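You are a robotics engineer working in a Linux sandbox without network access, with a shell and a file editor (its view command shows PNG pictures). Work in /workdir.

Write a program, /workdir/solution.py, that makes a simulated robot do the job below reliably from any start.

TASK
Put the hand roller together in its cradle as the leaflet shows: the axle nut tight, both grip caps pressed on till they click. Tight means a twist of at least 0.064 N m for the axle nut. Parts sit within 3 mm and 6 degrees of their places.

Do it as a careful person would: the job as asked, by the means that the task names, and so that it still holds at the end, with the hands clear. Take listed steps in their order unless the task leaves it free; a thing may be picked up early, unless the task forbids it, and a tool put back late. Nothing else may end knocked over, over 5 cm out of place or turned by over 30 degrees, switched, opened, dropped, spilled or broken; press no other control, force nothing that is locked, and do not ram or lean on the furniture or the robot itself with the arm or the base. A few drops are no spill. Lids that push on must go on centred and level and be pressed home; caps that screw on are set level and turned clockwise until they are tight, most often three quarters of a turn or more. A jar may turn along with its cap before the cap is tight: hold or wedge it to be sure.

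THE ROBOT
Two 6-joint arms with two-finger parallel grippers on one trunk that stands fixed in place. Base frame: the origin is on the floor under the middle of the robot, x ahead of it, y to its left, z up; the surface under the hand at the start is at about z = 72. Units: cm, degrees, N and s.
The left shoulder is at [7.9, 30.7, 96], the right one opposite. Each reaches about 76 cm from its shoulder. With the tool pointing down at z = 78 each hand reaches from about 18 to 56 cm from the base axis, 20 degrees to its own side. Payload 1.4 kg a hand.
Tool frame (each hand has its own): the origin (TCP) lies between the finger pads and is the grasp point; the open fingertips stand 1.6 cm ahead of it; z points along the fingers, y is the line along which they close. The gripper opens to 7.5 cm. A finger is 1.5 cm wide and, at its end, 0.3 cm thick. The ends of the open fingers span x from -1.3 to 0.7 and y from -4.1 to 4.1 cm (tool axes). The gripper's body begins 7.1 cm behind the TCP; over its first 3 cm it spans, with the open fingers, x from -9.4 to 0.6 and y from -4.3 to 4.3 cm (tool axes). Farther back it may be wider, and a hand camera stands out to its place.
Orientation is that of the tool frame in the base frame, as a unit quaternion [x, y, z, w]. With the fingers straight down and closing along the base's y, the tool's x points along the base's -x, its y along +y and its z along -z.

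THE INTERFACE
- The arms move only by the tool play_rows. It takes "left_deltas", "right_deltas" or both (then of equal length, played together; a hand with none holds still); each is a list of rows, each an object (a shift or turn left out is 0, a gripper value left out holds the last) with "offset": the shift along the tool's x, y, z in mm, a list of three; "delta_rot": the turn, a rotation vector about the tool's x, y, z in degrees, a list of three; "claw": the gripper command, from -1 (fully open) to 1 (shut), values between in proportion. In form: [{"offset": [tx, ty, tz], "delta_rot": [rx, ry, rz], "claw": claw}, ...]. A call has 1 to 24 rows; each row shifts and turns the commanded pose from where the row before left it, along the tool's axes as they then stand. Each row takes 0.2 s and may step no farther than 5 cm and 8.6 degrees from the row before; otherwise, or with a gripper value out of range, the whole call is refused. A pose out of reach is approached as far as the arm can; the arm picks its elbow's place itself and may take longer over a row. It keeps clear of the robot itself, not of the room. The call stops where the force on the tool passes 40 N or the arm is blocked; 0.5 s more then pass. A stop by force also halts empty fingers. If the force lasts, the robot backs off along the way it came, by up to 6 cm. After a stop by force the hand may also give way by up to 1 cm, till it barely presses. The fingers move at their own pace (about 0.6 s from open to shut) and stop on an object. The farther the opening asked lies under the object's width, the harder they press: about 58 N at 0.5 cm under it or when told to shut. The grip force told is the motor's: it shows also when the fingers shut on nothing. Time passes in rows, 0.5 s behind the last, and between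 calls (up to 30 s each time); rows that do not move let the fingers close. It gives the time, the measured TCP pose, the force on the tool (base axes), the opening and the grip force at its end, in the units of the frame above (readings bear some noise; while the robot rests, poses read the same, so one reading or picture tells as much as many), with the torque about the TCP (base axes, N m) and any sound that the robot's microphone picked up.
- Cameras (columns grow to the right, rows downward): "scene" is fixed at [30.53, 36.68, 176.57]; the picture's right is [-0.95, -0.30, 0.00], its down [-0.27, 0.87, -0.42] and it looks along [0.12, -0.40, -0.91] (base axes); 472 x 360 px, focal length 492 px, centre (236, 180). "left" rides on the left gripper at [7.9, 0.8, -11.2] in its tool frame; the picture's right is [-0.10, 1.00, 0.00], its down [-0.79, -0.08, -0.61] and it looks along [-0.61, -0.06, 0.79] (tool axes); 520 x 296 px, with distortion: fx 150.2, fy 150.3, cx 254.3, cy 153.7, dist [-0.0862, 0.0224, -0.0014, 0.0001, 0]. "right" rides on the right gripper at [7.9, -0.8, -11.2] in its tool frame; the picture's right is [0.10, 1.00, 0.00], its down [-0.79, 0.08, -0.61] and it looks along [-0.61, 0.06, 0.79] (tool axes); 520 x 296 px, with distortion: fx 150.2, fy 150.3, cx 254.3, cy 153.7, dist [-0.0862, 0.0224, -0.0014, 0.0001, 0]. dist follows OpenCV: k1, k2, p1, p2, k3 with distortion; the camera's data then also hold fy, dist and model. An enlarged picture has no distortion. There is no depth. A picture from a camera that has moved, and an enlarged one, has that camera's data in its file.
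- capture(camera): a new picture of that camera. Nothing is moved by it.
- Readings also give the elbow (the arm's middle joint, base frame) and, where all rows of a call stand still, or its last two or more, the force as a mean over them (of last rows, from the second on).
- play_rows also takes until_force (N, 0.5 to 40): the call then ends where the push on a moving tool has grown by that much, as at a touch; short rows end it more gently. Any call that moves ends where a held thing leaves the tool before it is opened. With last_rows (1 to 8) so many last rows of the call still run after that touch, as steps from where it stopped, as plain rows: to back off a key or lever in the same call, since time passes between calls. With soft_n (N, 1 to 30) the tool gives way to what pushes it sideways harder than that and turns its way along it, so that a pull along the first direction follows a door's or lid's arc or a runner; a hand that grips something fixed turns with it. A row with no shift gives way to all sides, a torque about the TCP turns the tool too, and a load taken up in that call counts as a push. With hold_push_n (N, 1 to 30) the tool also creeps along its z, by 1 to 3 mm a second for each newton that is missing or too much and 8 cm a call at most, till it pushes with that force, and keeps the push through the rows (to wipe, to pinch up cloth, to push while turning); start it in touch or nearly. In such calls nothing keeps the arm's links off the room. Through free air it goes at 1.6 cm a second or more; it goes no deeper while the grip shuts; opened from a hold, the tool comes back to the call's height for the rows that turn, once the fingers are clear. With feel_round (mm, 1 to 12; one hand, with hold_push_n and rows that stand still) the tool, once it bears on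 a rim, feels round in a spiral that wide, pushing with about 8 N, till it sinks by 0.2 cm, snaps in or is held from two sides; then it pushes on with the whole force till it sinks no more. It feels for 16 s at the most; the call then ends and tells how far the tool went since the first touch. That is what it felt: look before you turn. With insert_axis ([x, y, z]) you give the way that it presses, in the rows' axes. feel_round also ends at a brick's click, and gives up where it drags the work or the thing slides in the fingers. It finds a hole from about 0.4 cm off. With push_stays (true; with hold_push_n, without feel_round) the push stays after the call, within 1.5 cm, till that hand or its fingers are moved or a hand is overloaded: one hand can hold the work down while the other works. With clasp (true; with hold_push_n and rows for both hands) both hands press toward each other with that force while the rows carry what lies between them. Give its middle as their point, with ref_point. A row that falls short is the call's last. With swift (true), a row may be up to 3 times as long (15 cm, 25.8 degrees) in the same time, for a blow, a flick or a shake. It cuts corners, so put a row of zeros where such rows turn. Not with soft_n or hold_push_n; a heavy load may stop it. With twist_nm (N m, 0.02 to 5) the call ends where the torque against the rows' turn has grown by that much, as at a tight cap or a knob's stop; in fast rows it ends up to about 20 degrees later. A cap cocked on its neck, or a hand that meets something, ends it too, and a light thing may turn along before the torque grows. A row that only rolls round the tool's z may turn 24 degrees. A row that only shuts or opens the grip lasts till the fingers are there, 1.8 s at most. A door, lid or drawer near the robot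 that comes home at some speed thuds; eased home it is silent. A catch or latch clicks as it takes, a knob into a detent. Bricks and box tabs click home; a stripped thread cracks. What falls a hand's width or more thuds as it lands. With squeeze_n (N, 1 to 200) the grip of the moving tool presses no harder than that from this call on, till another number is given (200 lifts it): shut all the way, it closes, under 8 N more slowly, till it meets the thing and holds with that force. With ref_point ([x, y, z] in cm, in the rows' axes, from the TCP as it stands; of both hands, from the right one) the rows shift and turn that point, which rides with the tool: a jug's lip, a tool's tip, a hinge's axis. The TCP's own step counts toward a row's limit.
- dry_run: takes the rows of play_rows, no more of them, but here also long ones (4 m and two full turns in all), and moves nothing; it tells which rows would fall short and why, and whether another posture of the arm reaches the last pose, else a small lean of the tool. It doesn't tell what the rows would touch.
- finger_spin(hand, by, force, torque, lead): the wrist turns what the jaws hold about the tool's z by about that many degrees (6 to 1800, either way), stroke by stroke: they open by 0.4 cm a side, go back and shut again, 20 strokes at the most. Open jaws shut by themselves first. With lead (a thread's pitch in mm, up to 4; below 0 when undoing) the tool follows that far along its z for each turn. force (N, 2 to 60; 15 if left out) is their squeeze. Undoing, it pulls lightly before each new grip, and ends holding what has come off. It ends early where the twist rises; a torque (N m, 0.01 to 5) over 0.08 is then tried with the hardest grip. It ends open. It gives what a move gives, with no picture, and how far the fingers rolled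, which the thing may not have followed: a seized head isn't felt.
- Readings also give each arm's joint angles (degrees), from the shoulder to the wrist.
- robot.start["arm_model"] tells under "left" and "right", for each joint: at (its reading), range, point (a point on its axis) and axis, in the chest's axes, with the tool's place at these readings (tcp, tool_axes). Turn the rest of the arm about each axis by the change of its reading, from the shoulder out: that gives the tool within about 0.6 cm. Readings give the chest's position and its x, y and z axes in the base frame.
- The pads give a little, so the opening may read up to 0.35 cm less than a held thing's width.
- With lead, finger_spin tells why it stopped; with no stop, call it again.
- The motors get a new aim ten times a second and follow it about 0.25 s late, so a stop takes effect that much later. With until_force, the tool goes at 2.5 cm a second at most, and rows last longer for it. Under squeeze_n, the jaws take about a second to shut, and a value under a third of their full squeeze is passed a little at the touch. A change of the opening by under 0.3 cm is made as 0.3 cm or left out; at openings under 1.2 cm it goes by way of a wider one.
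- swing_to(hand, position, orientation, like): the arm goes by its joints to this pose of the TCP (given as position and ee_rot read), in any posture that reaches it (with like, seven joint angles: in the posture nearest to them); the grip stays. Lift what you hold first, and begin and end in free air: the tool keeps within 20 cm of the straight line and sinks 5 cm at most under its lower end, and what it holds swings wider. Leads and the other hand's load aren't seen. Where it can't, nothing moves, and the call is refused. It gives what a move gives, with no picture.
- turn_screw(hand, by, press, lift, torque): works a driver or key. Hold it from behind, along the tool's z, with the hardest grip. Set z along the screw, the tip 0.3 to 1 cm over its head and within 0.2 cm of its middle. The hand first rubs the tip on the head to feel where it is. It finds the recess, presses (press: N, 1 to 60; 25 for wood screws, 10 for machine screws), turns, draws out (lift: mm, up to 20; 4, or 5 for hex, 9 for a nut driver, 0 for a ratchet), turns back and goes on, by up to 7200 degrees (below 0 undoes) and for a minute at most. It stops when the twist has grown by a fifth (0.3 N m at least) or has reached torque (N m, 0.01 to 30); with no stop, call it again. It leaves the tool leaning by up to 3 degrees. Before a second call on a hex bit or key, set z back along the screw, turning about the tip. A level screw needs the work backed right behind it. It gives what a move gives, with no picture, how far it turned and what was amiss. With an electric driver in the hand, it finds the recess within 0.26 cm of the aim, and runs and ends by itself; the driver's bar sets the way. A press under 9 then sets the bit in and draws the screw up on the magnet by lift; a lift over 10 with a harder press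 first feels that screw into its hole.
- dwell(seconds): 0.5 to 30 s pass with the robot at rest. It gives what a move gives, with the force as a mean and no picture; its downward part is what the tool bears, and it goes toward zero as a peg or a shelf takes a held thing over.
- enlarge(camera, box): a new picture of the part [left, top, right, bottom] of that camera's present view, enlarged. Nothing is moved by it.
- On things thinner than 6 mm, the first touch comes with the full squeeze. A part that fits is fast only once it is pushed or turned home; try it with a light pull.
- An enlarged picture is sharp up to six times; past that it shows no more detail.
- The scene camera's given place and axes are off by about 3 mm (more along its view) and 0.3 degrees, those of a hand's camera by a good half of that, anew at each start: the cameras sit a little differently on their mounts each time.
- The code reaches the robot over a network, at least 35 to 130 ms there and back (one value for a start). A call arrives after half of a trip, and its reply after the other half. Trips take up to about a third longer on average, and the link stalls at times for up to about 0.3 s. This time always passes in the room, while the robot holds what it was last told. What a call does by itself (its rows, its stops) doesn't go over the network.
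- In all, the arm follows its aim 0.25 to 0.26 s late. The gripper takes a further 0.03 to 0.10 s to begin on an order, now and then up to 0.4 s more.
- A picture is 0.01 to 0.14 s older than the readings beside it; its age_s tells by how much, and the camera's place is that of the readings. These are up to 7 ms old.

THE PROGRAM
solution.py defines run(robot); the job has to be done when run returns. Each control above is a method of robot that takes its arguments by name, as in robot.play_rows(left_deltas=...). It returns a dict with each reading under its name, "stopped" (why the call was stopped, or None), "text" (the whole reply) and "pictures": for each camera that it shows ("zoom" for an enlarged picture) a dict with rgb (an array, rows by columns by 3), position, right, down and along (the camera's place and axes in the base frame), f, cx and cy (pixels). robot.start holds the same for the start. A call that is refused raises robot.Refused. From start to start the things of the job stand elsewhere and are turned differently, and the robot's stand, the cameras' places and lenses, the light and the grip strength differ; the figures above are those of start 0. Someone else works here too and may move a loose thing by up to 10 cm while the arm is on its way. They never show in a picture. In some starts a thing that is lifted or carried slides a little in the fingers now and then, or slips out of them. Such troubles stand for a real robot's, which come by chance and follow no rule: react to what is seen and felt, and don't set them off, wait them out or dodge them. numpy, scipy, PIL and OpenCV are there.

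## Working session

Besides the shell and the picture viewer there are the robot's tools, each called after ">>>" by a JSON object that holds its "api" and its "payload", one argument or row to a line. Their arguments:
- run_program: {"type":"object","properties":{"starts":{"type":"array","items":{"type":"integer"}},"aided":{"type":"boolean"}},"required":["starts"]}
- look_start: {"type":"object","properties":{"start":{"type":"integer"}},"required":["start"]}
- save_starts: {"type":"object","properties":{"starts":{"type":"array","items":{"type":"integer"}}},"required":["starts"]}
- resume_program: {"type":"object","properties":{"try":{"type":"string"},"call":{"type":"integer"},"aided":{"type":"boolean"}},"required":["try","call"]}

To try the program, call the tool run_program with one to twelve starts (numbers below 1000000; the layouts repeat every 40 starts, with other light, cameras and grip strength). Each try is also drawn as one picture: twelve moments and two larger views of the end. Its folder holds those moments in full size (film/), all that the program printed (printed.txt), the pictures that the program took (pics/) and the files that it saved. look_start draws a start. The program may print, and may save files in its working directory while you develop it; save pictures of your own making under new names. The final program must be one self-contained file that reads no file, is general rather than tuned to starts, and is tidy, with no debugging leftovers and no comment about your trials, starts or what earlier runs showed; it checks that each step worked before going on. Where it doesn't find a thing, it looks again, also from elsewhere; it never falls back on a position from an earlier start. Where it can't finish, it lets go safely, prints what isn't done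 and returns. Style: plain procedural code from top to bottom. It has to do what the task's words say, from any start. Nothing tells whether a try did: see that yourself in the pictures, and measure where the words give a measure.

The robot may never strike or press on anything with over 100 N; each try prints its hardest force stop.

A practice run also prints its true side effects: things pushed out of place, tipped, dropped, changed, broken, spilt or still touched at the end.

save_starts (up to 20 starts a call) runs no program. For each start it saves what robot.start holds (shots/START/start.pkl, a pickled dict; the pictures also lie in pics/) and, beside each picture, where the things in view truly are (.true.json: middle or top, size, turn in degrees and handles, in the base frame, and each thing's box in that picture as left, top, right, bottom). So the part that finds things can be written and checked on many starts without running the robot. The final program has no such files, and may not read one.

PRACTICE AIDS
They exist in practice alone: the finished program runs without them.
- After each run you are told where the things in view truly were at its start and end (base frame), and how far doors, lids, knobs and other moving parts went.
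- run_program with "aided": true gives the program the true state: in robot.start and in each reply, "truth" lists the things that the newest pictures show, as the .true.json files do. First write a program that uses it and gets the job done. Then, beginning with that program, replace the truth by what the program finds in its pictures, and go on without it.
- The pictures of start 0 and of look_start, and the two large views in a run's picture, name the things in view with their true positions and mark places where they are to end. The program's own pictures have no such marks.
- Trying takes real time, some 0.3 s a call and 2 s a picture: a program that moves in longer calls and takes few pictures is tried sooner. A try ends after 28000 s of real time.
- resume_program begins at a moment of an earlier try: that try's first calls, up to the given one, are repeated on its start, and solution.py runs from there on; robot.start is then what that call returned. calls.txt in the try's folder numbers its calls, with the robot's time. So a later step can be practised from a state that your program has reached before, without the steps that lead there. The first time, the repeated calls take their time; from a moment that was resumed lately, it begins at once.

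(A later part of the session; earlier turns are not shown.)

```bash
cd /workdir; cat src/c_grid.py src/d_shapes.py
```

```text
# ---------------------------------------------------------------- pictures

def project(view, points):
    d = (np.asarray(points, float) - view["T"][:3, 3]) @ view["T"][:3, :3]
    return view["centre"] + view["f"] * d[..., :2] / np.maximum(d[..., 2:], 0.5)


def depth_of(view, points):
    return (np.asarray(points, float) - view["T"][:3, 3]) @ view["T"][:3, 2]


def rays(view, pixels):
    flat = (np.asarray(pixels, float) - view["centre"]) / view["f"]
    return np.concatenate([flat, np.ones(flat.shape[:-1] + (1,))], -1) @ view["T"][:3, :3].T


def on_plane(view, pixels, z):
    d, eye = rays(view, pixels), view["T"][:3, 3]
    return eye + d * (z - eye[2]) / np.minimum(d[..., 2:], -1e-3)


def in_picture(view, points, margin=4):
    uv = project(view, points)
    size = np.array(view["rgb"].shape[1::-1])
    return (depth_of(view, points) > 2) & np.all((uv > margin) & (uv < size - 1 - margin), -1)


def pixel_motion(view, points):
    """How the pixels of points move as the points do: n x 2 x 3."""
    d = (points - view["T"][:3, 3]) @ view["T"][:3, :3]
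    J = np.zeros((len(points), 2, 3))
    J[:, 0, 0] = J[:, 1, 1] = 1
    J[:, :, 2] = -d[:, :2] / d[:, 2:]
    return (J * (view["f"] / d[:, 2])[:, None, None]) @ view["T"][:3, :3].T


def sample(image, pixels):
    shape = pixels.shape[:-1]
    where = np.clip(pixels, -9999, 9999).reshape(-1, shape[-1], 2).astype(np.float32)
    return cv2.remap(image, where, None, cv2.INTER_LINEAR).reshape(shape + image.shape[2:])


def make_view(picture, T):
    image = picture["rgb"].astype(np.float32)
    red, green, blue = cv2.split(cv2.GaussianBlur(image, (0, 0), 1.2) + 4)
    teal = ((green - red) / (green + red) > 0.07) & (blue > red)
    inner = cv2.erode(teal.astype(np.uint8), np.ones((7, 7), np.uint8), borderValue=0).astype(np.float32)
    light = np.log(image @ np.float32([0.45, 0.3, 0.25]) + 10)
    blur = max(1.0, picture["f"] / 400)
    ridge = cv2.GaussianBlur(light, (0, 0), 0.9 * blur) - cv2.GaussianBlur(light, (0, 0), 2.4 * blur)
    return dict(rgb=picture["rgb"], T=T, f=picture["f"], centre=np.array([picture["cx"], picture["cy"]]) - 0.5,
                teal=teal, inner=inner, ridge=np.clip(ridge, -0.05, 0.05) * inner)


def snap(hand, zoom, aim=None):
    """An enlarged picture round a point (else round the fingertips and the mat under them), posed by the arm's model."""
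    arm = arms[hand]
    T = tool(hand) @ arm["mount"]
    aim = carry(tool(hand), [0.5, 0, 3.0]) - 6 * tool(hand)[2, 1] ** 2 * UP if aim is None else aim
    half = arm["size"] / (2 * zoom)
    middle = np.clip(project(dict(T=T, f=arm["lens"][0], centre=arm["lens"][1]), aim), half, arm["size"] - half)
    box = [int(round(b)) for b in (*(middle - half), *(middle + half))]
    picture = take_in(world["robot"].enlarge(camera=hand, box=box))["pictures"]["zoom"]
    return dict(make_view(picture, tool(hand) @ arm["mount"]), hand=hand, tool=tool(hand), width=arm["width"])


# ---------------------------------------------------------------- the camera's pose from the mat's grid

GRID_X = 15.5 - 2 * np.arange(16) + np.array([-4, 1, 1, 0, 0, 0, 0, -4, 0, 0, 0, -4, 0, 0, 0, 0]) / 100
GRID_Y = 38.0 - 2 * np.arange(39) + np.array([-4, 0, 1, 4, 5, -3, -1, 1, 4, -1, 1, 2, 4, -3, -1, 1, -1, -1, 0, 2, 4, -2,
                                              -3, 1, -2, -1, 1, 3, -4, -2, 0, 2, -3, -1, 1, 3, -4, -1, 1]) / 100
GRID_MIDDLES = np.array([(x, y - 1, 0) for x in GRID_X for y in GRID_Y[:-1]]
                        + [(x - 1, y, 0) for x in GRID_X[:-1] for y in GRID_Y])
GRID_WAYS = np.array([(0, 1.0, 0)] * (16 * 38) + [(1.0, 0, 0)] * (15 * 39))


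def grid_search(view, span):
    """Rough camera pose, but for whole grid cells: the turn that lines the grid up, then height and phase."""
    rows, columns = np.nonzero(view["inner"])
    if len(rows) < 1500:
        return None
    weight, d = view["ridge"][rows, columns], rays(view, np.c_[columns, rows])
    keep = np.nonzero((weight > np.percentile(weight, 80)) & (unit(d)[:, 2] < -0.3))[0]
    if len(keep) < 300:
        return None
    keep = keep[::max(1, len(keep) // 6000)]
    weight, d = weight[keep], d[keep]
    steps, yaws = (np.radians(np.arange(-limit, limit + 0.01, 0.4)) for limit in (span, 2 * span))
    sharpness = np.zeros((2, len(yaws), len(steps)))
    for i, yaw in enumerate(yaws):
        turned = d @ rot(UP * yaw).T
        for axis in (0, 1):
            for j, tilt in enumerate(steps):
                bins = np.arctan2(turned[:, axis], -turned @ rot(np.eye(3)[axis] * tilt)[2]) * view["f"] / 1.5
                counts = np.bincount((bins - bins.min()).astype(int), weight)
                sharpness[axis, i, j] = np.sum((counts - gaussian_filter1d(counts, 3)) ** 2)
    i = np.argmax(sharpness.max(2).sum(0))
    R = rot([*steps[sharpness[:, i].argmax(1)], 0]) @ rot(UP * yaws[i])
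    T, d = twisted(view["T"], np.r_[0, 0, 0, rotvec(R)], view["tool"][:3, 3]), d @ R.T
    options = []
    for rise in np.arange(-2, 2.01, 0.08):
        hits = T[:2, 3] - d[:, :2] * (T[2, 3] + rise) / d[:, 2:] - [1.5, 0]
        folds = [gaussian_filter1d(np.bincount((h % 2 * 20).astype(int) % 40, weight, 40), 1, mode="wrap") for h in hits.T]
        options.append((sum(f.max() for f in folds), [1 - ((f.argmax() + 0.5) / 20 + 1) % 2 for f in folds] + [rise]))
    return shifted(T, max(options)[1])


def grid_marks(view, reach):
    """Where the grid's lines lie near where they are expected."""
    shown = in_picture(view, GRID_MIDDLES)
    points, ways = GRID_MIDDLES[shown], GRID_WAYS[shown]
    if len(points) < 8:
        return None
    J = pixel_motion(view, points)
    along = np.einsum("nij,nj->ni", J, ways)
    normals = unit(along[:, ::-1] * [-1, 1])
    spacing = 2 * np.abs(np.einsum("ni,nij,nj->n", normals, J, np.cross(ways, UP)))
    offsets = np.arange(-np.ceil(reach) - 1, np.ceil(reach) + 1.01, 0.5)
    track = project(view, points[:, None] + np.linspace(-0.85, 0.85, 25)[:, None] * ways[:, None])
    band = (track[:, None] + offsets[:, None, None] * normals[:, None, None]).reshape(len(points), -1, 2)
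    profile, cover = (sample(view[k], band).reshape(len(points), len(offsets), -1).mean(2) for k in ("ridge", "inner"))
    profile[np.abs(offsets) > np.maximum(0.4 * spacing, 1.6)[:, None]] = -1
    n, k = np.arange(len(points)), np.clip(profile.argmax(1), 1, len(offsets) - 2)
    a, b, c = profile[n, k - 1], profile[n, k], profile[n, k + 1]
    good = (b >= np.maximum(a, c)) & (np.minimum(a, c) > -1) & (b > 0.002) & (cover[n, k] > 0.6) & (spacing > 6)
    found = project(view, points) + normals * (offsets[k] + 0.25 * (a - c) / np.minimum(a - 2 * b + c, -1e-9))[:, None]
    weight = np.clip(b / 0.012, 0, 1) ** 2 * np.clip(np.linalg.norm(along, axis=1) / 15, 0, 1)
    expected = np.sum((cover[:, len(offsets) // 2] > 0.6) & (spacing > 6))
    return points[good], normals[good], found[good], weight[good], expected


def grid_fit(view, T, spread):
    """Camera pose that lays the grid on its picture and the covariance of that, or None."""
    pivot, start, scale = view["tool"][:3, 3], T, max(1.0, view["f"] / 300)
    prior = np.linalg.inv(spread)
    for reach in (7, 4, 2, 1.5):
        marks = grid_marks(dict(view, T=T), reach * scale)
        if marks is None or len(marks[0]) < 12:
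            return None
        points, normals, found, weight, expected = marks
        for k in range(4):
            posed = dict(view, T=T)
            miss = np.sum((found - project(posed, points)) * normals, 1) / scale
            g = np.einsum("ni,nij->nj", normals, pixel_motion(posed, points)) / scale
            A = -np.c_[g, np.cross(points - pivot, g)]
            w = weight / 0.35 ** 2 / (1 + (miss / max(reach / (2 + k), 0.4)) ** 2) ** 2
            H = A.T @ (A * w[:, None])
            T = twisted(T, np.linalg.solve(H + prior, A.T @ (w * miss) - prior @ twist_between(start, T, pivot)), pivot)
    hits = np.sum(np.abs(miss) < 0.6)
    if hits < max(12, 0.5 * expected):
        return None
    return T, np.linalg.inv(H + prior / 100)


def learn_from(view, fit):
    hand, pivot = view["hand"], view["tool"][:3, 3]
    noise = fit[1] + np.diag([0.005] * 3 + [0.0002] * 3) ** 2
    update_model(hand, model_terms(hand, arms[hand]["read"]), twist_between(view["T"], fit[0], pivot), noise)
    view.update(tool=tool(hand), T=tool(hand) @ arms[hand]["mount"], fixed=True)


def grid_fix(view):
    """The camera's pose by the grid, in the cell that the arm's model makes likeliest, or None."""
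    A, pivot = model_terms(view["hand"], arms[view["hand"]]["read"]), view["tool"][:3, 3]
    spread = 4 * A @ arms[view["hand"]]["cov"] @ A.T + np.diag([0.1] * 3 + [0.004] * 3) ** 2
    fit = grid_fit(view, view["T"], spread)
    if fit is None:
        rough = grid_search(view, 3)
        fit = None if rough is None else grid_fit(view, rough, spread)
    if fit is None:
        return None
    cells = np.array([(x, y, 0, 0, 0, 0) for x in (0, -2, 2) for y in (0, -2, 2)])
    errors = twist_between(view["T"], fit[0], pivot) + cells
    k = np.argmin(np.sum(errors @ np.linalg.inv(spread) * errors, 1))
    if np.abs(errors[k, :3]).max() > 1.1:
        return None
    return grid_fit(view, shifted(fit[0], cells[k, :3]), spread) if k else fit


def look(hand, zoom=1.8, aim=None):
    """A picture whose camera pose is fixed by the grid where that can be seen."""
    for zoom in (zoom, 1.25):
        view = dict(snap(hand, zoom, aim), fixed=False)
        fit = grid_fix(view)
        if fit is not None:
            dbg_look(view, fit)
            learn_from(view, fit)
            break
        dbg_unfixed(view)
        take_in(world["robot"].dwell(seconds=0.5))
    return view


def mat_middle(view, T):
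    """Where the mat's middle lies, to whole grid cells, going by its outline."""
    height, width = view["teal"].shape
    pixels = np.mgrid[2:width:4, 2:height:4].reshape(2, -1).T
    pixels = pixels[unit(rays(dict(view, T=T), pixels))[:, 2] < -0.25]
    beyond = view["T"][:3, 3] + 30 * unit(rays(view, pixels))
    pixels = pixels[~hidden_by(hand_solids(view["width"])[:5], view["tool"], beyond, view["T"][:3, 3], 0.4)]
    points = on_plane(dict(view, T=T), pixels, 0)[:, :2]
    vote = np.where(view["teal"][pixels[:, 1], pixels[:, 0]], 1.0, -0.4)
    seen = points[vote > 0]
    guess = 2 * np.round(np.median(seen, 0) / 2)
    inside = [np.abs(points[:, k] - guess[k] - np.arange(-40, 41, 2)[:, None]) < MAT_HALF[k] for k in (0, 1)]
    score = (inside[0] * vote) @ inside[1].T
    return guess + 2 * np.array(np.unravel_index(score.argmax(), score.shape)) - 40


# ---------------------------------------------------------------- shapes
# A shape has convex solids (their planes), edges (points and tangents), round
# posts (x, y, radius, bottom, top) and a skin of points for keeping clear of it.

def planes_of(points):
    return np.unique(np.round(ConvexHull(np.array(points, float)).equations, 5), axis=0)


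def ring(radius, z, x=0.0, y=0.0, first=0, last=360, n=24):
    angles = np.radians(np.linspace(first, last, n + 1))
    return np.c_[x + radius * np.cos(angles), y + radius * np.sin(angles), np.full(n + 1, z)]


def brick(x, y, z):
    return np.array([(a, b, c) for a in x for b in y for c in z], float)


def drum(radius, bottom, top, x=0.0, y=0.0):
    return np.r_[ring(radius, bottom, x, y), ring(radius, top, x, y)]


def along_lines(lines, spacing):
    points, tangents = [], []
    for corners in lines:
        corners = np.array(corners, float)
        run = np.r_[0, np.cumsum(np.linalg.norm(np.diff(corners, axis=0), axis=1))]
        n = int(np.ceil(run[-1] / spacing)) + 4
        at = [np.stack([np.interp((np.arange(n) + 0.5) * run[-1] / n + d, run, c) for c in corners.T], 1) for d in (-0.03, 0, 0.03)]
        points.append(at[1])
        tangents.append(unit(at[2] - at[0]))
    return np.concatenate(points), np.concatenate(tangents)


def skin_of(corners, spacing=0.45):
    hull, points = ConvexHull(corners), []
    for a, b, c in corners[hull.simplices]:
        n = int(np.ceil(2 * max(np.linalg.norm(b - a), np.linalg.norm(c - a), np.linalg.norm(c - b)) / spacing))
        i, j = np.triu_indices(n + 1)
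        points.append(a + np.outer(i / n, b - a) + np.outer(1 - j / n, c - a))
    points = np.concatenate(points)
    return points[np.unique(np.round(points / spacing), axis=0, return_index=True)[1]]


def make_shape(solids, lines, posts=(), spacing=0.16):
    solids = [np.array(s, float) for s in solids] + [drum(r, z0, z1, x, y) for x, y, r, z0, z1 in posts]
    corners = np.concatenate(solids)
    return dict(solids=[planes_of(s) for s in solids], edges=along_lines(lines, spacing), posts=posts, corners=corners, pieces=solids,
                skin=np.concatenate([skin_of(s) for s in solids]), middle=(corners.min(0) + corners.max(0)) / 2, round=False)


def turned_shape(sections, rims, solids=(), spacing=0.16):
    return dict(make_shape(solids, [ring(r, z, n=72) for r, z in rims], [(0, 0, *s) for s in sections], spacing), round=True)


def grip_shape():
    def outline(z):
        arcs = [ring(0.7, z, x, y, a, a + 90, 6) for x, y, a in ((4.5, 0.6, 0), (-4.5, 0.6, 90), (-4.5, -0.6, 180), (4.5, -0.6, 270))]
        return np.concatenate(arcs + [arcs[0][:1]])
    holes = [ring(0.3, z, x) for x in (-3.4, 3.4) for z in (0, 2.2)]
    return make_shape([np.r_[outline(0), outline(2.2)]], [outline(0), outline(2.2)] + holes, spacing=0.25)


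def strip_shape(head, handle, holes=(), posts=(), tips=()):
    """A cranked steel strip along x with its head at x = 0; head and handle are the heights of its underside."""
    lines, solids = [ring(r, z, x) for x, r, z in tips], []
    for dz in (0, PLATE):
        side = np.array([(0.63, 0.9, head + dz), (2.9, 0.9, head + dz), (5.0, 0.9, handle + dz), (15.6, 0.9, handle + dz)])
        lines += [side, side * [1, -1, 1], ring(1.1, head + dz, 0, 0, 55, 305), ring(0.9, handle + dz, 15.6, 0, -90, 90)]
        lines += [[p, p * [1, -1, 1]] for p in side[1:3]]
        lines += [ring(r, (handle if x else head) + dz, x) for x, r in holes]
    solids += [drum(1.1, head, head + PLATE), brick((0, 2.9), (-0.9, 0.9), (head, head + PLATE)),
               np.r_[brick([2.9], (-0.9, 0.9), (head, head + PLATE)), brick([5.0], (-0.9, 0.9), (handle, handle + PLATE))],
               np.r_[brick([5.0], (-0.9, 0.9), (handle, handle + PLATE)), drum(0.9, handle, handle + PLATE, 15.6)]]
    return make_shape(solids, lines, posts, spacing=0.25)


def fixtures_shape():
    """The cradle and the three rests that stand on the mat."""
    blocks = [((3.85, 7.15), (-10.25, -0.4), (0, 3.45)), ((4.0, 7.0), (-11.3, -10.55), (0, 3.7)),
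              ((3.55, 7.45), (4.7, 7.95), (0, 0.27)), ((-10.3, -7.7), (5.3, 6.1), (0, 4.0)),
              ((-10.3, -7.7), (0.0, 0.8), (0, 0.8)), ((-10.3, -7.7), (-8.4, -7.6), (0, 0.8))]
    return make_shape([brick(*b) for b in blocks], [brick(x, y, z[1:])[[0, 1, 3, 2, 0]] for x, y, z in blocks])


PLATE, CRANK, PIN_AT = 0.3, 3.1, (7.8, 14.6)
AXLE_TOP, PIN_TOP = 10.2, 6.8
SHAPES = dict(
    bush=turned_shape([(1.5, 0, 0.7), (0.8, 0.7, 1.35)], [(1.5, 0), (1.5, 0.7), (0.8, 0.7), (0.7, 1.5), (0.345, 0), (0.345, 1.5)],
                      [drum(0.7, 1.35, 1.5)]),
    core=turned_shape([(1.25, 0, 7)], [(r, z) for r in (1.25, 0.85) for z in (0, 7)]),
    sleeve=turned_shape([(1.88, 0, 7)], [(r, z) for r in (1.87, 1.38) for z in (0, 7)], spacing=0.2),
    nut=turned_shape([(1.1, 0, 1)], [(r, z) for r in (1.08, 0.31) for z in (0, 1)], spacing=0.12),
    cap=turned_shape([(0.7, 0, 1.0)], [(0.7, 0), (0.7, 1.0), (0.25, 0)], [drum(0.4, 1.0, 1.2)], spacing=0.1),
    grip=grip_shape(),
    arm=strip_shape(CRANK, 0, holes=[(0, 0.35)] + [(x, 0.3) for x in PIN_AT]),
    frame=strip_shape(0, CRANK, tips=[(0, 0.2, AXLE_TOP)] + [(x, 0.13, PIN_TOP) for x in PIN_AT],
                      posts=[(0, 0, 0.3, *z) for z in ((PLATE, 8.8), (8.8, AXLE_TOP - 0.15))]
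                      + [(x, 0, 0.25, *z) for x in PIN_AT for z in ((3.4, 5.9), (5.9, PIN_TOP - 0.3))]),
    fixtures=fixtures_shape())


def resting(kind, R):
    """The pose, turned so, of a part that rests on the mat with its middle over the origin."""
    shape = SHAPES[kind]
    return pose(-R @ shape["middle"] * [1, 1, 0] - (shape["corners"] @ R[2]).min() * UP, R)


def stances(kind, *turns):
    return [resting(kind, turn(axis, degrees)) for axis, degrees in turns]


STANCES = dict(
    bush=stances("bush", ("x", 0), ("x", 180), ("x", 135)), core=stances("core", ("x", 0), ("x", 90)),
    sleeve=stances("sleeve", ("x", 0), ("x", 90)), nut=stances("nut", ("x", 0), ("x", 90)),
    cap=stances("cap", ("x", 0), ("x", 180), ("x", 90)), grip=stances("grip", ("x", 0), ("x", 90)),
    arm=stances("arm", ("x", 0), ("x", 90), ("x", -90)) + [resting("arm", turn("y", 10.2) @ turn("x", 180))])

FINGER = [np.r_[brick((-0.65, 0.55), (0, 0.17), [1.6]), brick([0.55], (0, 0.72), [-1.2]), brick([-3.85], (0, 0.5), [-1.2])],
          np.r_[brick([0.55], (0, 0.72), [-1.2]), brick([-3.85], (0, 0.5), [-1.2]), brick([-9.4], (0, 1.2), [-4.4]),
                brick((-9.4, 0.55), (0, 2.35), (-5.3, -7.1))]]
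PALM = [brick((-9.4, 0.6), (-5, 5), (-10, -6.3)), brick((-7.6, -1.2), (-3.2, 3.2), (-21, -10)),
        brick((-1.2, 7), (-1.4, 1.4), (-13.5, -11.3)), brick((6, 10.5), (-2.8, 2.8), (-14.5, -9.6))]
FINGER_PLANES, PALM_PLANES = [planes_of(s) for s in FINGER], [planes_of(s) for s in PALM]
PALM_POINTS = np.concatenate(PALM + [skin_of(s, 3.5) for s in PALM])


def hand_points(width):
    finger = np.concatenate(FINGER) + [0, width / 2, 0]
    return np.concatenate([finger, finger * [1, -1, 1], PALM_POINTS])


def hand_solids(width):
    finger = [p - np.outer(p[:, 1], [0, 0, 0, width / 2]) for p in FINGER_PLANES]
    return finger + [p * [1, -1, 1, 1] for p in finger] + PALM_PLANES


def distance_to(solids, points):
    """Roughly how far points lie outside the solids."""
    return np.min([(points @ p[:, :3].T + p[:, 3]).max(-1) for p in solids], 0)


def hidden_by(solids, T, points, eye, grow):
    """Which points the solids, standing at T and grown a little, hide from the eye."""
    points, eye = carry(inverse(T), points), carry(inverse(T), eye)
    hidden = np.zeros(len(points), bool)
    for planes in solids:
        a = points @ planes[:, :3].T + planes[:, 3] - grow
        slope = planes[:, :3] @ eye + planes[:, 3] - grow - a
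        t = -a / np.where(np.abs(slope) < 1e-9, 1e-9, slope)
        hidden |= np.maximum(np.where(slope < 0, t, -9).max(1), 0) < np.minimum(np.where(slope >= 0, t, 9).min(1), 1)
    return hidden


def unhidden(view, points, others):
    eye = view["T"][:3, 3]
    seen = in_picture(view, points) & ~hidden_by(hand_solids(view["width"])[:5], view["tool"], points, eye, 0.07)
    for kind, T in others:
        if seen.any():
            seen[seen] = ~hidden_by(SHAPES[kind]["solids"], T, points[seen], eye, 0.03)
    return seen


def own_edges(shape, eye):
    """The edges and outlines of a shape that face an eye given in its own frame."""
    points, tangents = [shape["edges"][0]], [shape["edges"][1]]
    for x, y, radius, bottom, top in shape["posts"]:
        towards = eye[:2] - [x, y]
        half = np.arccos(min(radius / max(np.linalg.norm(towards), 1e-6), 1))
        z = np.linspace(bottom + 0.08, top - 0.08, int(min((top - bottom) / 0.12, 24)) + 2)
        for angle in np.arctan2(towards[1], towards[0]) + np.array([-half, half]):
            points.append(np.c_[0 * z + x + radius * np.cos(angle), 0 * z + y + radius * np.sin(angle), z])
            tangents.append(np.tile(UP, (len(z), 1)))
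    points, tangents = np.concatenate(points), np.concatenate(tangents)
    facing_eye = ~hidden_by(shape["solids"], np.eye(4), points, eye, -0.02)
    return points[facing_eye], tangents[facing_eye]


# ---------------------------------------------------------------- fitting shapes to pictures

def light_of(view):
    """The picture in units of light, in which a blurred edge stays in its place."""
    if "light" not in view:
        view["light"] = cv2.GaussianBlur((view["rgb"].astype(np.float32) / 255) ** 2.2, (0, 0), 0.7)
    return view["light"]


def shown_edges(view, shape, T, others):
    """Edge points in the shape's frame that the view shows, with their normals in the picture."""
    points, tangents = own_edges(shape, carry(inverse(T), view["T"][:3, 3]))
    seen = unhidden(view, carry(T, points), others) if "width" in view else in_picture(view, carry(T, points))
    points, tangents = points[seen], tangents[seen]
    along = np.einsum("nij,nj->ni", pixel_motion(view, carry(T, points)), tangents @ T[:3, :3].T)
    return points, unit(along[:, ::-1] * [-1, 1])


def edge_profiles(view, pixels, normals, reach):
    """The step in light and the contrast across each point, every half pixel."""
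    offsets = np.arange(-np.ceil(reach) - 1.5, np.ceil(reach) + 1.6, 0.5)
    across = pixels[:, None] + offsets[:, None] * normals[:, None]
    sideways = normals[:, None, ::-1] * [-1, 1]
    light = sum(sample(light_of(view), across + s * sideways) for s in (-1.5, 0, 1.5)) / 3
    return offsets[2:-2], *[np.linalg.norm(c[:, 4:] - c[:, :-4], axis=2) for c in (light, np.log(light ** 0.45 + 0.1))]


def edge_marks(view, shape, T, others, reach):
    points, normals = shown_edges(view, shape, T, others)
    if len(points) < 5:
        return None
    pixels = project(view, carry(T, points))
    offsets, step, contrast = edge_profiles(view, pixels, normals, reach)
    a, b, c, contrast = step[:, :-2], step[:, 1:-1], step[:, 2:], contrast[:, 1:-1]
    liking = np.where((b >= a) & (b > c), np.sqrt(np.minimum(contrast, 0.6)) * np.exp(-(offsets[1:-1] / reach) ** 2), 0)
    n, k = np.arange(len(points)), liking.argmax(1)
    a, b, c = a[n, k], b[n, k], c[n, k]
    shift = offsets[1:-1][k] + 0.25 * (a - c) / np.minimum(a - 2 * b + c, -1e-9)
    weight = np.clip((contrast[n, k] - 0.06) / 0.2, 0, 1) * (liking[n, k] > 0)
    return points, normals, pixels + normals * np.clip(shift, -50, 50)[:, None], weight


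def fit_shape(views, shape, T, spread, others=(), reach=0.2, expected=None):
    """Pose that lays a shape's edges on the pictures, the share of edges found, and the covariance.

    spread is the covariance of a twist about the shape's middle, round the expected pose."""
    expected = T if expected is None else expected
    prior, share, H = np.linalg.inv(spread), 0.0, np.zeros((6, 6))
    for stage in (1.0, 0.55, 0.3, 0.0):
        sets = []
        for view in views:
            pixels_per_cm = view["f"] / max(depth_of(view, carry(T, shape["middle"])), 5)
            window = max(stage * reach * pixels_per_cm, 1.8)
            marks = edge_marks(view, shape, T, others, window)
            sets += [] if marks is None else [(view, window, *marks)]
        if not sets:
            break
        for k in range(3):
            pivot, H, b, hits = carry(T, shape["middle"]), np.zeros((6, 6)), np.zeros(6), []
            for view, window, points, normals, found, weight in sets:
                placed = carry(T, points)
                miss = np.sum((found - project(view, placed)) * normals, 1)
                g = np.einsum("ni,nij->nj", normals, pixel_motion(view, placed))
                A = np.c_[g, np.cross(placed - pivot, g)]
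                w = weight / (1 + (miss / max(window / (1.5 + k), 1.0)) ** 2) ** 2 / 0.5 ** 2 * min(1, 30 / len(points))
                H, b = H + A.T @ (A * w[:, None]), b + A.T @ (w * miss)
                hits.append((weight > 0.15) & (np.abs(miss) < 1.2))
            T = twisted(T, np.linalg.solve(H + prior, b - prior @ twist_between(expected, T, pivot)), pivot)
            share = np.concatenate(hits).mean()
    return T, share, np.linalg.inv(H + prior)


def spread_of(shift, degrees, axes=np.eye(3)):
    """Covariance of a twist with these deviations along and about the given axes."""
    R = np.kron(np.eye(2), axes)
    return R @ np.diag(np.r_[np.ones(3) * shift, np.ones(3) * np.radians(degrees)] ** 2) @ R.T


def calibrate_mount(hand):
    """Finds where the camera truly sits on the hand from the outline of the half-open fingers."""
    view = snap(hand, 3.2, carry(tool(hand), [0, 0, 0.5]))
    y = view.pop("width") / 2 + 0.04
    lines = [[(-2.55, y, -0.24), (-0.6, y, 1.46), (0.45, y, 1.46)], [(0.6, y, 1.46), (0.6, y + 0.17, 1.46)],
             [(0.6, y + 0.17, 1.41), (0.6, y + 0.66, -1.04)]]
    tips = dict(solids=[], posts=(), middle=np.zeros(3),
                edges=along_lines([np.array(line) * [1, side, 1] for line in lines for side in (1, -1)], 0.12))
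    T, share, _ = fit_shape([view], tips, view["tool"], spread_of(0.15, 0.001), reach=0.3)
    if share > 0.6:
        arms[hand]["mount"] = inverse(T) @ view["T"]
    return share > 0.6
```

```bash
cd /workdir; cat src/e_move.py src/f_plan.py
```

```text
# ---------------------------------------------------------------- keeping clear of things

BODY_MIDDLE, BODY_HALF = np.array([0.0, 0.0, 82.2]), np.array([16.9, 43.7, 4.6])
LEAFLET = np.array([-1.0, 0.0, 0.35, 18.5])
ABOVE_LOOSE_THINGS = 8.5


def obstacles(*but):
    return np.concatenate([carry(t["T"], SHAPES[t["kind"]]["skin"]) for name, t in things.items() if name not in but])


def above_ground(points):
    return np.minimum(points[:, 2] - TABLE, np.maximum(points[:, 2], (np.abs(points[:, :2]) - MAT_HALF).max(1))).min()


def free_space(points):
    """How far a set of points stays from the table, the mat, the robot's body and the leaflet."""
    body = (np.abs(points + world["origin"] - BODY_MIDDLE) - BODY_HALF).max(-1)
    return min(above_ground(points), body.min(), (points @ LEAFLET[:3]).min() + LEAFLET[3])


def gap_to(solids, T, points, middle, half):
    local = carry(inverse(T), points)
    local = local[(np.abs(local - middle) < half + 3).all(1)]
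    return distance_to(solids, local).min() if len(local) else 3.0


def part_gap(kind, T, points):
    shape = SHAPES[kind]
    return gap_to(shape["solids"], T, points, shape["middle"], np.ptp(shape["corners"], axis=0) / 2)


def hand_gap(T, width, points):
    return min(free_space(carry(T, hand_points(width))),
               gap_to(hand_solids(width), T, points, [0, 0, -9.5], np.array([10, 6, 11.5])))


def body_points(hand):
    """The hand and its load, in the tool's frame."""
    arm = arms[hand]
    load = [carry(arm["hold"], SHAPES[things[arm["held"]]["kind"]]["corners"])] if arm["held"] else []
    return np.concatenate([hand_points(arm["width"])] + load)


def clearance(hand, T, points):
    arm = arms[hand]
    gap = min(hand_gap(T, arm["width"], points), free_space(carry(T, body_points(hand))))
    return min(gap, part_gap(things[arm["held"]]["kind"], T @ arm["hold"], points)) if arm["held"] else gap


# ---------------------------------------------------------------- ways through free air

def raised(hand, T, height):
    """The nearest pose in reach at which hand and load are above a height."""
    rise = max(height - carry(T, body_points(hand))[:, 2].min(), 0)
    return within_limits(hand, joints_for(hand, shifted(T, rise * UP))[0])


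def detours(hand, start, goal):
    if np.linalg.norm((goal - start)[:2, 3]) < 9:
        yield []
    for height in ABOVE_LOOSE_THINGS + np.array([0.5, 2.5, 4.5, 7, 10, 14]):
        ends = [raised(hand, T, height) for T in (start, goal)]
        yield ends
        yield [ends[0], raised(hand, within_limits(hand, np.mean([joints_for(hand, T)[0] for T in ends], 0)), height + 2), ends[1]]
    yield []
    for _ in range(150):
        ends = [shifted(T, world["dice"].uniform([-4, -5, 0], [8, 5, 14])) for T in (start, goal)]
        yield [within_limits(hand, joints_for(hand, T)[0] + world["dice"].normal(0, 0.1, 6)) for T in ends]


def route(hand, goal):
    """A way to a pose that keeps clear of everything known, as readings."""
    points, start, goal = obstacles(arms[hand]["held"]), arms[hand]["read"], read_of(hand, goal)
    ends = [(T, clearance(hand, true_of(hand, T), points) - 0.25) for T in (start, goal)]

    def is_clear(T):
        margin = min([1.5] + [gap + 0.15 * np.linalg.norm((T - end)[:3, 3]) for end, gap in ends])
        return clearance(hand, true_of(hand, T), points) > margin

    for via in detours(hand, start, goal):
        stops, path = [start, *via, goal], []
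        for A, B in zip(stops, stops[1:]):
            leg = sweep(hand, A, B)
            if not all(map(is_clear, leg)):
                break
            path += leg + leg[-1:]
        else:
            return path
    raise Trouble("no free way for the %s hand" % hand)


def travel(hand, goal):
    for other in HANDS:
        if other != hand:
            park(other)
    arms[hand]["parked"] = False
    follow(hand, route(hand, goal))


def follow(hand, path):
    reply = play(hand, path)
    if reply["stopped"] or np.linalg.norm((arms[hand]["read"] - path[-1])[:3, 3]) > 3:
        raise Trouble("the %s hand did not get there (%s)" % (hand, reply["stopped"]))


def park(hand):
    if not arms[hand]["parked"]:
        side = 1 if hand == "left" else -1
        follow(hand, route(hand, pose(np.array([29, 41 * side, 97]) - world["origin"], facing(15 * side))))
        arms[hand]["parked"] = True


# ---------------------------------------------------------------- short, exact moves

def glide(hand, goal, step=0.8, **options):
    """Straight to a pose."""
    return play(hand, line(arms[hand]["read"], read_of(hand, goal), step, 4), **options)


def misses(hand, goal, points):
    """How far points of the tool lie from their places, sideways and in height."""
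    miss = carry(goal, points) - carry(tool(hand), points)
    return np.linalg.norm(miss[:, :2], axis=1).max(), np.abs(miss[:, 2]).max()


def nudge(hand, goal, points, gain=0.6, down=0.0):
    """Takes back most of what the soft joints left of the way to a pose, and sinks a little."""
    now = tool(hand)
    pivot = carry(now, points).mean(0)
    return glide(hand, shifted(twisted(now, gain * twist_between(now, goal, pivot), pivot), -down * UP))


def settle(hand, goal, points=np.zeros((1, 3)), sideways=0.06, height=0.1, tries=14):
    for _ in range(tries):
        if np.all(np.array(misses(hand, goal, points)) < (sideways, height)):
            return True
        nudge(hand, goal, points)
    return False


def rise(hand, by):
    goal = shifted(tool(hand), by * UP)
    goal = true_of(hand, within_limits(hand, joints_for(hand, read_of(hand, goal))[0])) if room_left(hand, read_of(hand, goal)) < 0 else goal
    for _ in range(3):
        glide(hand, goal)
        if goal[2, 3] - tool(hand)[2, 3] < 0.5:
            break


def open_to(hand, width):
    play(hand, [arms[hand]["read"]] * 3, claw=1 - 2 * min(width, 7.5) / 7.5, squeeze_n=200)


def shut(hand, squeeze):
    play(hand, [arms[hand]["read"]] * 6, claw=1, squeeze_n=squeeze)
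# ---------------------------------------------------------------- grasps
# A grasp is a pose of the tool in the part's frame.  Each kind of part has its
# grasps, their widths and likings, the turns that leave the part unchanged, and
# its entries: at what roll and how much higher than usual it may be let go over
# its seat where the arm's reach is short, with the liking for that.

FINGER_ROOM = 1.3


def about(point, R):
    return pose(point - R @ point, R)


def round_grasps(kind, width, low, high, reversible):
    """Pinches across a cylinder, at every pitch, that take in its near end."""
    grasps, long = [], high - low > 3
    for pitch in np.arange(-180, 180, 7.5):
        R = facing(0, pitch)
        sense = 1 if R[2, 2] < 1e-6 else -1
        pad = np.array([0.4 * np.sin(np.radians(pitch)) * abs(R[2, 2]) * sense, 0, 0.8 if long else 1.25])
        ahead = -(sense * (np.array([(-0.65, 0, 1.6), (0.55, 0, 1.6)]) - pad) @ R[2]).min()
        depth = (2.0 if long else high - low - 0.22) - ahead
        level = high - depth if sense > 0 else low + depth
        if abs(R[2, 2]) < 0.5 and not long:
            level = (low + high) / 2
        grasps.append((pose(level * UP - R @ pad, R), width, -0.02 * min(abs(pitch), 180 - abs(pitch))))
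    turns = [pose(R=turn("z", a)) for a in range(0, 360, 10)]
    return grasp_set(grasps, turns + [T @ about(SHAPES[kind]["middle"], turn("x", 180)) for T in turns if reversible])


def bar_grasps(width, places, edge, leans):
    """Pinches across a bar; one that leans about the bar's edge holds by friction alone and is a late choice."""
    return [(pose(place - R @ [-0.1, 0, 0.9], R), width, liking - 0.02 * abs(pitch) - (2 + 0.05 * lean ** 2) * (lean != 0))
            for place, liking in places for azimuth in (0, 180) for pitch in np.arange(-30, 53, 7.5) for lean in leans
            for R in [rot(unit(edge) * np.radians(lean)) @ facing(azimuth, pitch)]]


def flat_grasps(middle, thickness, sides, azimuths):
    """Pinches on a bar's top and bottom: taken from above when it lies on its side, they reach farthest at its seat."""
    return [(pose(middle - R @ [-0.1, 0, 0.9] - [0, 0.3 * side, 0], R), thickness, -0.03 * abs(pitch))
            for side in sides for azimuth in azimuths for pitch in np.arange(-30, 31, 7.5)
            for R in [turn("x", 90 * side) @ facing(azimuth, pitch)]]


def slope_grasps():
    """Pinches on the faces of the side arm's slope, from beside it."""
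    found, normal = [], np.cross(unit(SLOPE), [0, 1, 0])
    for angle in np.radians(np.arange(0, 360, 10)):
        z = np.cos(angle) * unit(SLOPE) + [0, np.sin(angle), 0]
        for y in (normal, -normal) if abs(z[1]) > 0.45 else ():
            R = np.c_[np.cross(y, z), y, z]
            poses = [pose([3.95, 0, 1.7] + along * unit(SLOPE) - R @ [-0.05, 0, 1.25], R) for along in (-0.6, -0.3, 0, 0.3, 0.6)]
            gaps = [distance_to(hand_solids(PLATE + FINGER_ROOM), carry(inverse(T), SHAPES["arm"]["skin"])).min() for T in poses]
            found += [(poses[np.argmax(gaps)], PLATE, -1.5)] if max(gaps) > 0.3 else []
    return found


def grasp_set(grasps, turns, entries=()):
    poses, widths, likings = map(np.array, zip(*grasps))
    return dict(poses=poses, widths=widths, likings=likings, turns=np.array(turns), entries=[(0, 0, 0), *entries])


SLOPE = (2.1, 0, -CRANK)
GRASPS = dict(
    bush=round_grasps("bush", 3.0, 0, 0.7, False), core=round_grasps("core", 2.5, 0, 7, True),
    sleeve=round_grasps("sleeve", 3.8, 0, 7, True), nut=round_grasps("nut", 2.2, 0, 1, True),
    cap=round_grasps("cap", 1.4, 0, 1, False),
    grip=grasp_set(bar_grasps(2.6, [((x, 0, 1.35), -0.3 * abs(x)) for x in (0, -1.5, 1.5, -3, 3)], (1, 0, 0), [0])
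                   + flat_grasps(np.array([0, 0, 1.1]), 2.2, [1], [0]),
                   [about(SHAPES["grip"]["middle"], R) for R in [np.eye(3)] + [turn(axis, 180) for axis in "xyz"]],
                   [(0, 1.9, -0.5)] + [(roll, 2.4, -1 - 0.7 * abs(roll)) for roll in (0, -5, 5, -9, 9, -13, 13, -17, 17, -21, 21)]),
    arm=grasp_set(bar_grasps(1.8, [((4.2, 0, 1.3), 0), ((3.8, 0, 1.95), -0.3), ((3.3, 0, 2.7), -1)], SLOPE, (0, -8, 8, -13, 13, -18, 18))
                  + flat_grasps(np.array([11.2, 0, PLATE / 2]), PLATE, (1, -1), (0, 180)) + slope_grasps(),
                  [np.eye(4)], [(0, 1.0, -0.5)]))


# ---------------------------------------------------------------- planning a carry
# Worths are at most zero: they count the want of room in the arm and dislike of the grasp.

AMPLE_ROOM, RELAY_COST = 3.5, 3.0
PALM_HULL = PALM_POINTS[ConvexHull(PALM_POINTS).vertices]


def worth_of(room):
    return np.where(room > 0, np.minimum(room - AMPLE_ROOM, 0) + 5 * np.minimum(room - 1.2, 0), -np.inf)


def rate_grasp(hand, kind, k, places, lift):
    """The worth of a grasp at each of these poses of the part; minus infinity where it cannot be."""
    poses = places @ GRASPS[kind]["poses"][k]
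    room = np.minimum(room_at(hand, poses), room_at(hand, pose(lift * UP) @ poses))
    floor = np.minimum((places[..., 2, :3] @ SHAPES[kind]["corners"].T).min(-1) + places[..., 2, 3], 0)
    hull = np.r_[hand_points(GRASPS[kind]["widths"][k] + FINGER_ROOM)[:-len(PALM_POINTS)], PALM_HULL]
    for normal, limit in ((UP, floor), (LEAFLET[:3], -LEAFLET[3])):
        lowest = (normal @ poses[..., :3, :3] @ hull.T).min(-1)
        room[lowest + poses[..., :3, 3] @ normal < limit + 0.14] = 0
    return worth_of(room) - world["failures"].count((hand, kind, k))


def usable(hand, T, width, lift, points):
    """Whether the tool can come straight down to a pose."""
    heights = np.arange(0, lift + 0.01, lift / 4)
    return (all(hand_gap(shifted(T, z * UP), width, points) > 0.12 + 0.1 * min(z, 3) for z in heights)
            and all(room_left(hand, read_of(hand, shifted(T, z * UP))) > 0.15 for z in (0, lift)))


def best_usable(hand, poses, worths, width, lift, points):
    """The pose with the most room for both the arm and the hand, and its worth."""
    found = [(-np.inf, -np.inf, 0)]
    for k in np.argsort(-worths)[:24]:
        if worths[k] + 2 > max(found)[0] and usable(hand, poses[k], width, lift, points):
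            q = joints_for(hand, poses[k])[0]
            gap = min(gap_to(hand_solids(width), poses[k], points, [0, 0, -9.5], np.array([10, 6, 11.5])), 1)
            found.append((worths[k] + 2 * gap - 0.4 * np.abs(q[4:]).sum(), worths[k] + gap - 1, k))
    _, worth, k = max(found)
    return poses[k], worth


def plan_carry(name, ends, lift, bonus=0.0):
    """The best way to take a part to one of these poses with a single grasp."""
    kind, points, options = things[name]["kind"], obstacles(name), []
    grasps = GRASPS[kind]
    starts = things[name]["T"] @ grasps["turns"]
    for hand in HANDS:
        for k, liking in enumerate(grasps["likings"]):
            picks = 0.5 * rate_grasp(hand, kind, k, starts, 3.0)
            if np.isfinite(picks.max()):
                places = rate_grasp(hand, kind, k, ends, lift) + bonus
                options.append((picks.max() + places.max() + liking, hand, k, picks, places))
    best = dict(worth=-np.inf)
    for hope, hand, k, picks, places in sorted(options, key=lambda option: -option[0])[:80]:
        if hope <= best["worth"] + 0.3:
            break
        width, grasp = grasps["widths"][k], grasps["poses"][k]
        place, place_worth = best_usable(hand, ends @ grasp, places, width + 0.8, lift, points)
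        pick, pick_worth = best_usable(hand, starts @ grasp, picks, width + FINGER_ROOM, 3.0, points)
        worth = pick_worth + place_worth + grasps["likings"][k]
        if worth > best["worth"]:
            best = dict(hand=hand, worth=worth, width=width, grasp=grasp, key=(hand, kind, k),
                        start=pick @ inverse(grasp), end=place @ inverse(grasp))
    return best


def last_grasps(name, ends, lift, bonus):
    """The worths of the best grasps with which a part can be put in one of these poses."""
    kind, points, worths = things[name]["kind"], obstacles(name), {}
    grasps = GRASPS[kind]
    rated = [(rate_grasp(hand, kind, k, ends, lift) + bonus + liking, hand, k)
             for hand in HANDS for k, liking in enumerate(grasps["likings"])]
    for places, hand, k in sorted(rated, key=lambda entry: -entry[0].max()):
        if places.max() <= max([-np.inf, *worths.values()]) - 4:
            break
        worths[hand, k] = best_usable(hand, ends @ grasps["poses"][k], places, grasps["widths"][k] + 0.8, lift, points)[1]
    return worths


def tilt_between(kind, A, B):
    """By how much a part has to be tipped over to get from one pose to another."""
    return min(angle_between(up, B[2, :3]) for up in (A @ GRASPS[kind]["turns"])[:, 2, :3])


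def depots(name, stances, leans):
    """Free poses on the mat for putting a part down, each with the leans at which it may be let go there."""
    kind, points, found = things[name]["kind"], obstacles(name), []
    spots = np.array([(x, y, 0.0) for x in (-12, -8, -4, 0) for y in range(-30, 31, 5)])
    free = np.minimum([np.linalg.norm((points - spot)[:, :2], axis=1).min() for spot in spots], 6 if SHAPES[kind]["round"] else 9)
    liking = free - 0.1 * np.linalg.norm(spots + world["origin"] - [42, 0, MAT_HEIGHT], axis=1)
    for _ in range(5):
        spot = spots[liking.argmax()]
        liking[np.linalg.norm(spots - spot, axis=1) < 7] = -np.inf
        for stance in stances:
            drop = 0 if SHAPES[kind]["round"] else 0.02
            ways = np.array([shifted(resting(kind, turn("x", lean) @ stance[:3, :3]), drop * abs(lean) * UP) for lean in leans])
            for yaw in range(0, 360, 30 if SHAPES[kind]["round"] else 15):
                poses = pose(spot, turn("z", yaw)) @ ways
                on_mat = np.all(np.abs(carry(poses[0], SHAPES[kind]["corners"])[:, :2]) < MAT_HALF)
                found += [poses] if on_mat and part_gap(kind, poses[0], points) > 1.8 else []
    if not found:
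        raise Trouble("there is no room to put the %s down" % name)
    return np.array(found)[:, :, None] @ GRASPS[kind]["turns"]


def plan_relay(name, end, at_end):
    """The first carry of the best way to a pose on which the part is put down, or tipped over, between grasps."""
    kind = things[name]["kind"]
    likings, tipping = GRASPS[kind]["likings"], not SHAPES[kind]["round"] or tilt_between(kind, things[name]["T"], end) > 45
    leans = np.array([0, 15, -15, 30, -30][:1 if not tipping else 3 if kind in ("core", "sleeve") else 5])
    places = depots(name, [T for T in STANCES[kind] if tipping or tilt_between(kind, T, end) < 45], leans)
    pairs = [(hand, k) for hand in HANDS for k in range(len(likings)) if (hand, k) in at_end or tipping and likings[k] > -3]
    at_depot = np.array([rate_grasp(hand, kind, k, places, 3.0).max(-1) for hand, k in pairs])
    holding, costs = np.array([at_end.get(pair, -np.inf) for pair in pairs]), RELAY_COST + np.abs(leans) / 8
    for _ in range(3):
        onward = (0.5 * at_depot[:, :, 0] + holding[:, None]).max(0)[:, None] - costs
        holding = np.maximum(holding, (at_depot + onward).max((1, 2)) + likings[[k for _, k in pairs]])
    return plan_carry(name, places.reshape(-1, 4, 4), 3.0, np.repeat(onward.ravel(), places.shape[2]))


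def plan_way(name, end, lift):
    """The next carry on a part's way to a pose, and whether it is the last."""
    grasps = GRASPS[things[name]["kind"]]
    ends = np.concatenate([end @ pose(height * UP, turn("x", roll)) @ grasps["turns"] for roll, height, _ in grasps["entries"]])
    bonus = np.repeat([liking for *_, liking in grasps["entries"]], len(grasps["turns"]))
    direct, relay = plan_carry(name, ends, lift, bonus), dict(worth=-np.inf)
    at_end = last_grasps(name, ends, lift, bonus) if direct["worth"] < -RELAY_COST - 1 else {}
    if at_end and direct["worth"] < max(at_end.values()) - RELAY_COST - 1:
        relay = plan_relay(name, end, at_end)
    if max(direct["worth"], relay["worth"]) == -np.inf:
        raise Trouble("the %s cannot be brought to its place" % name)
    return (relay, False) if relay["worth"] > direct["worth"] + 1 else (direct, True)
```

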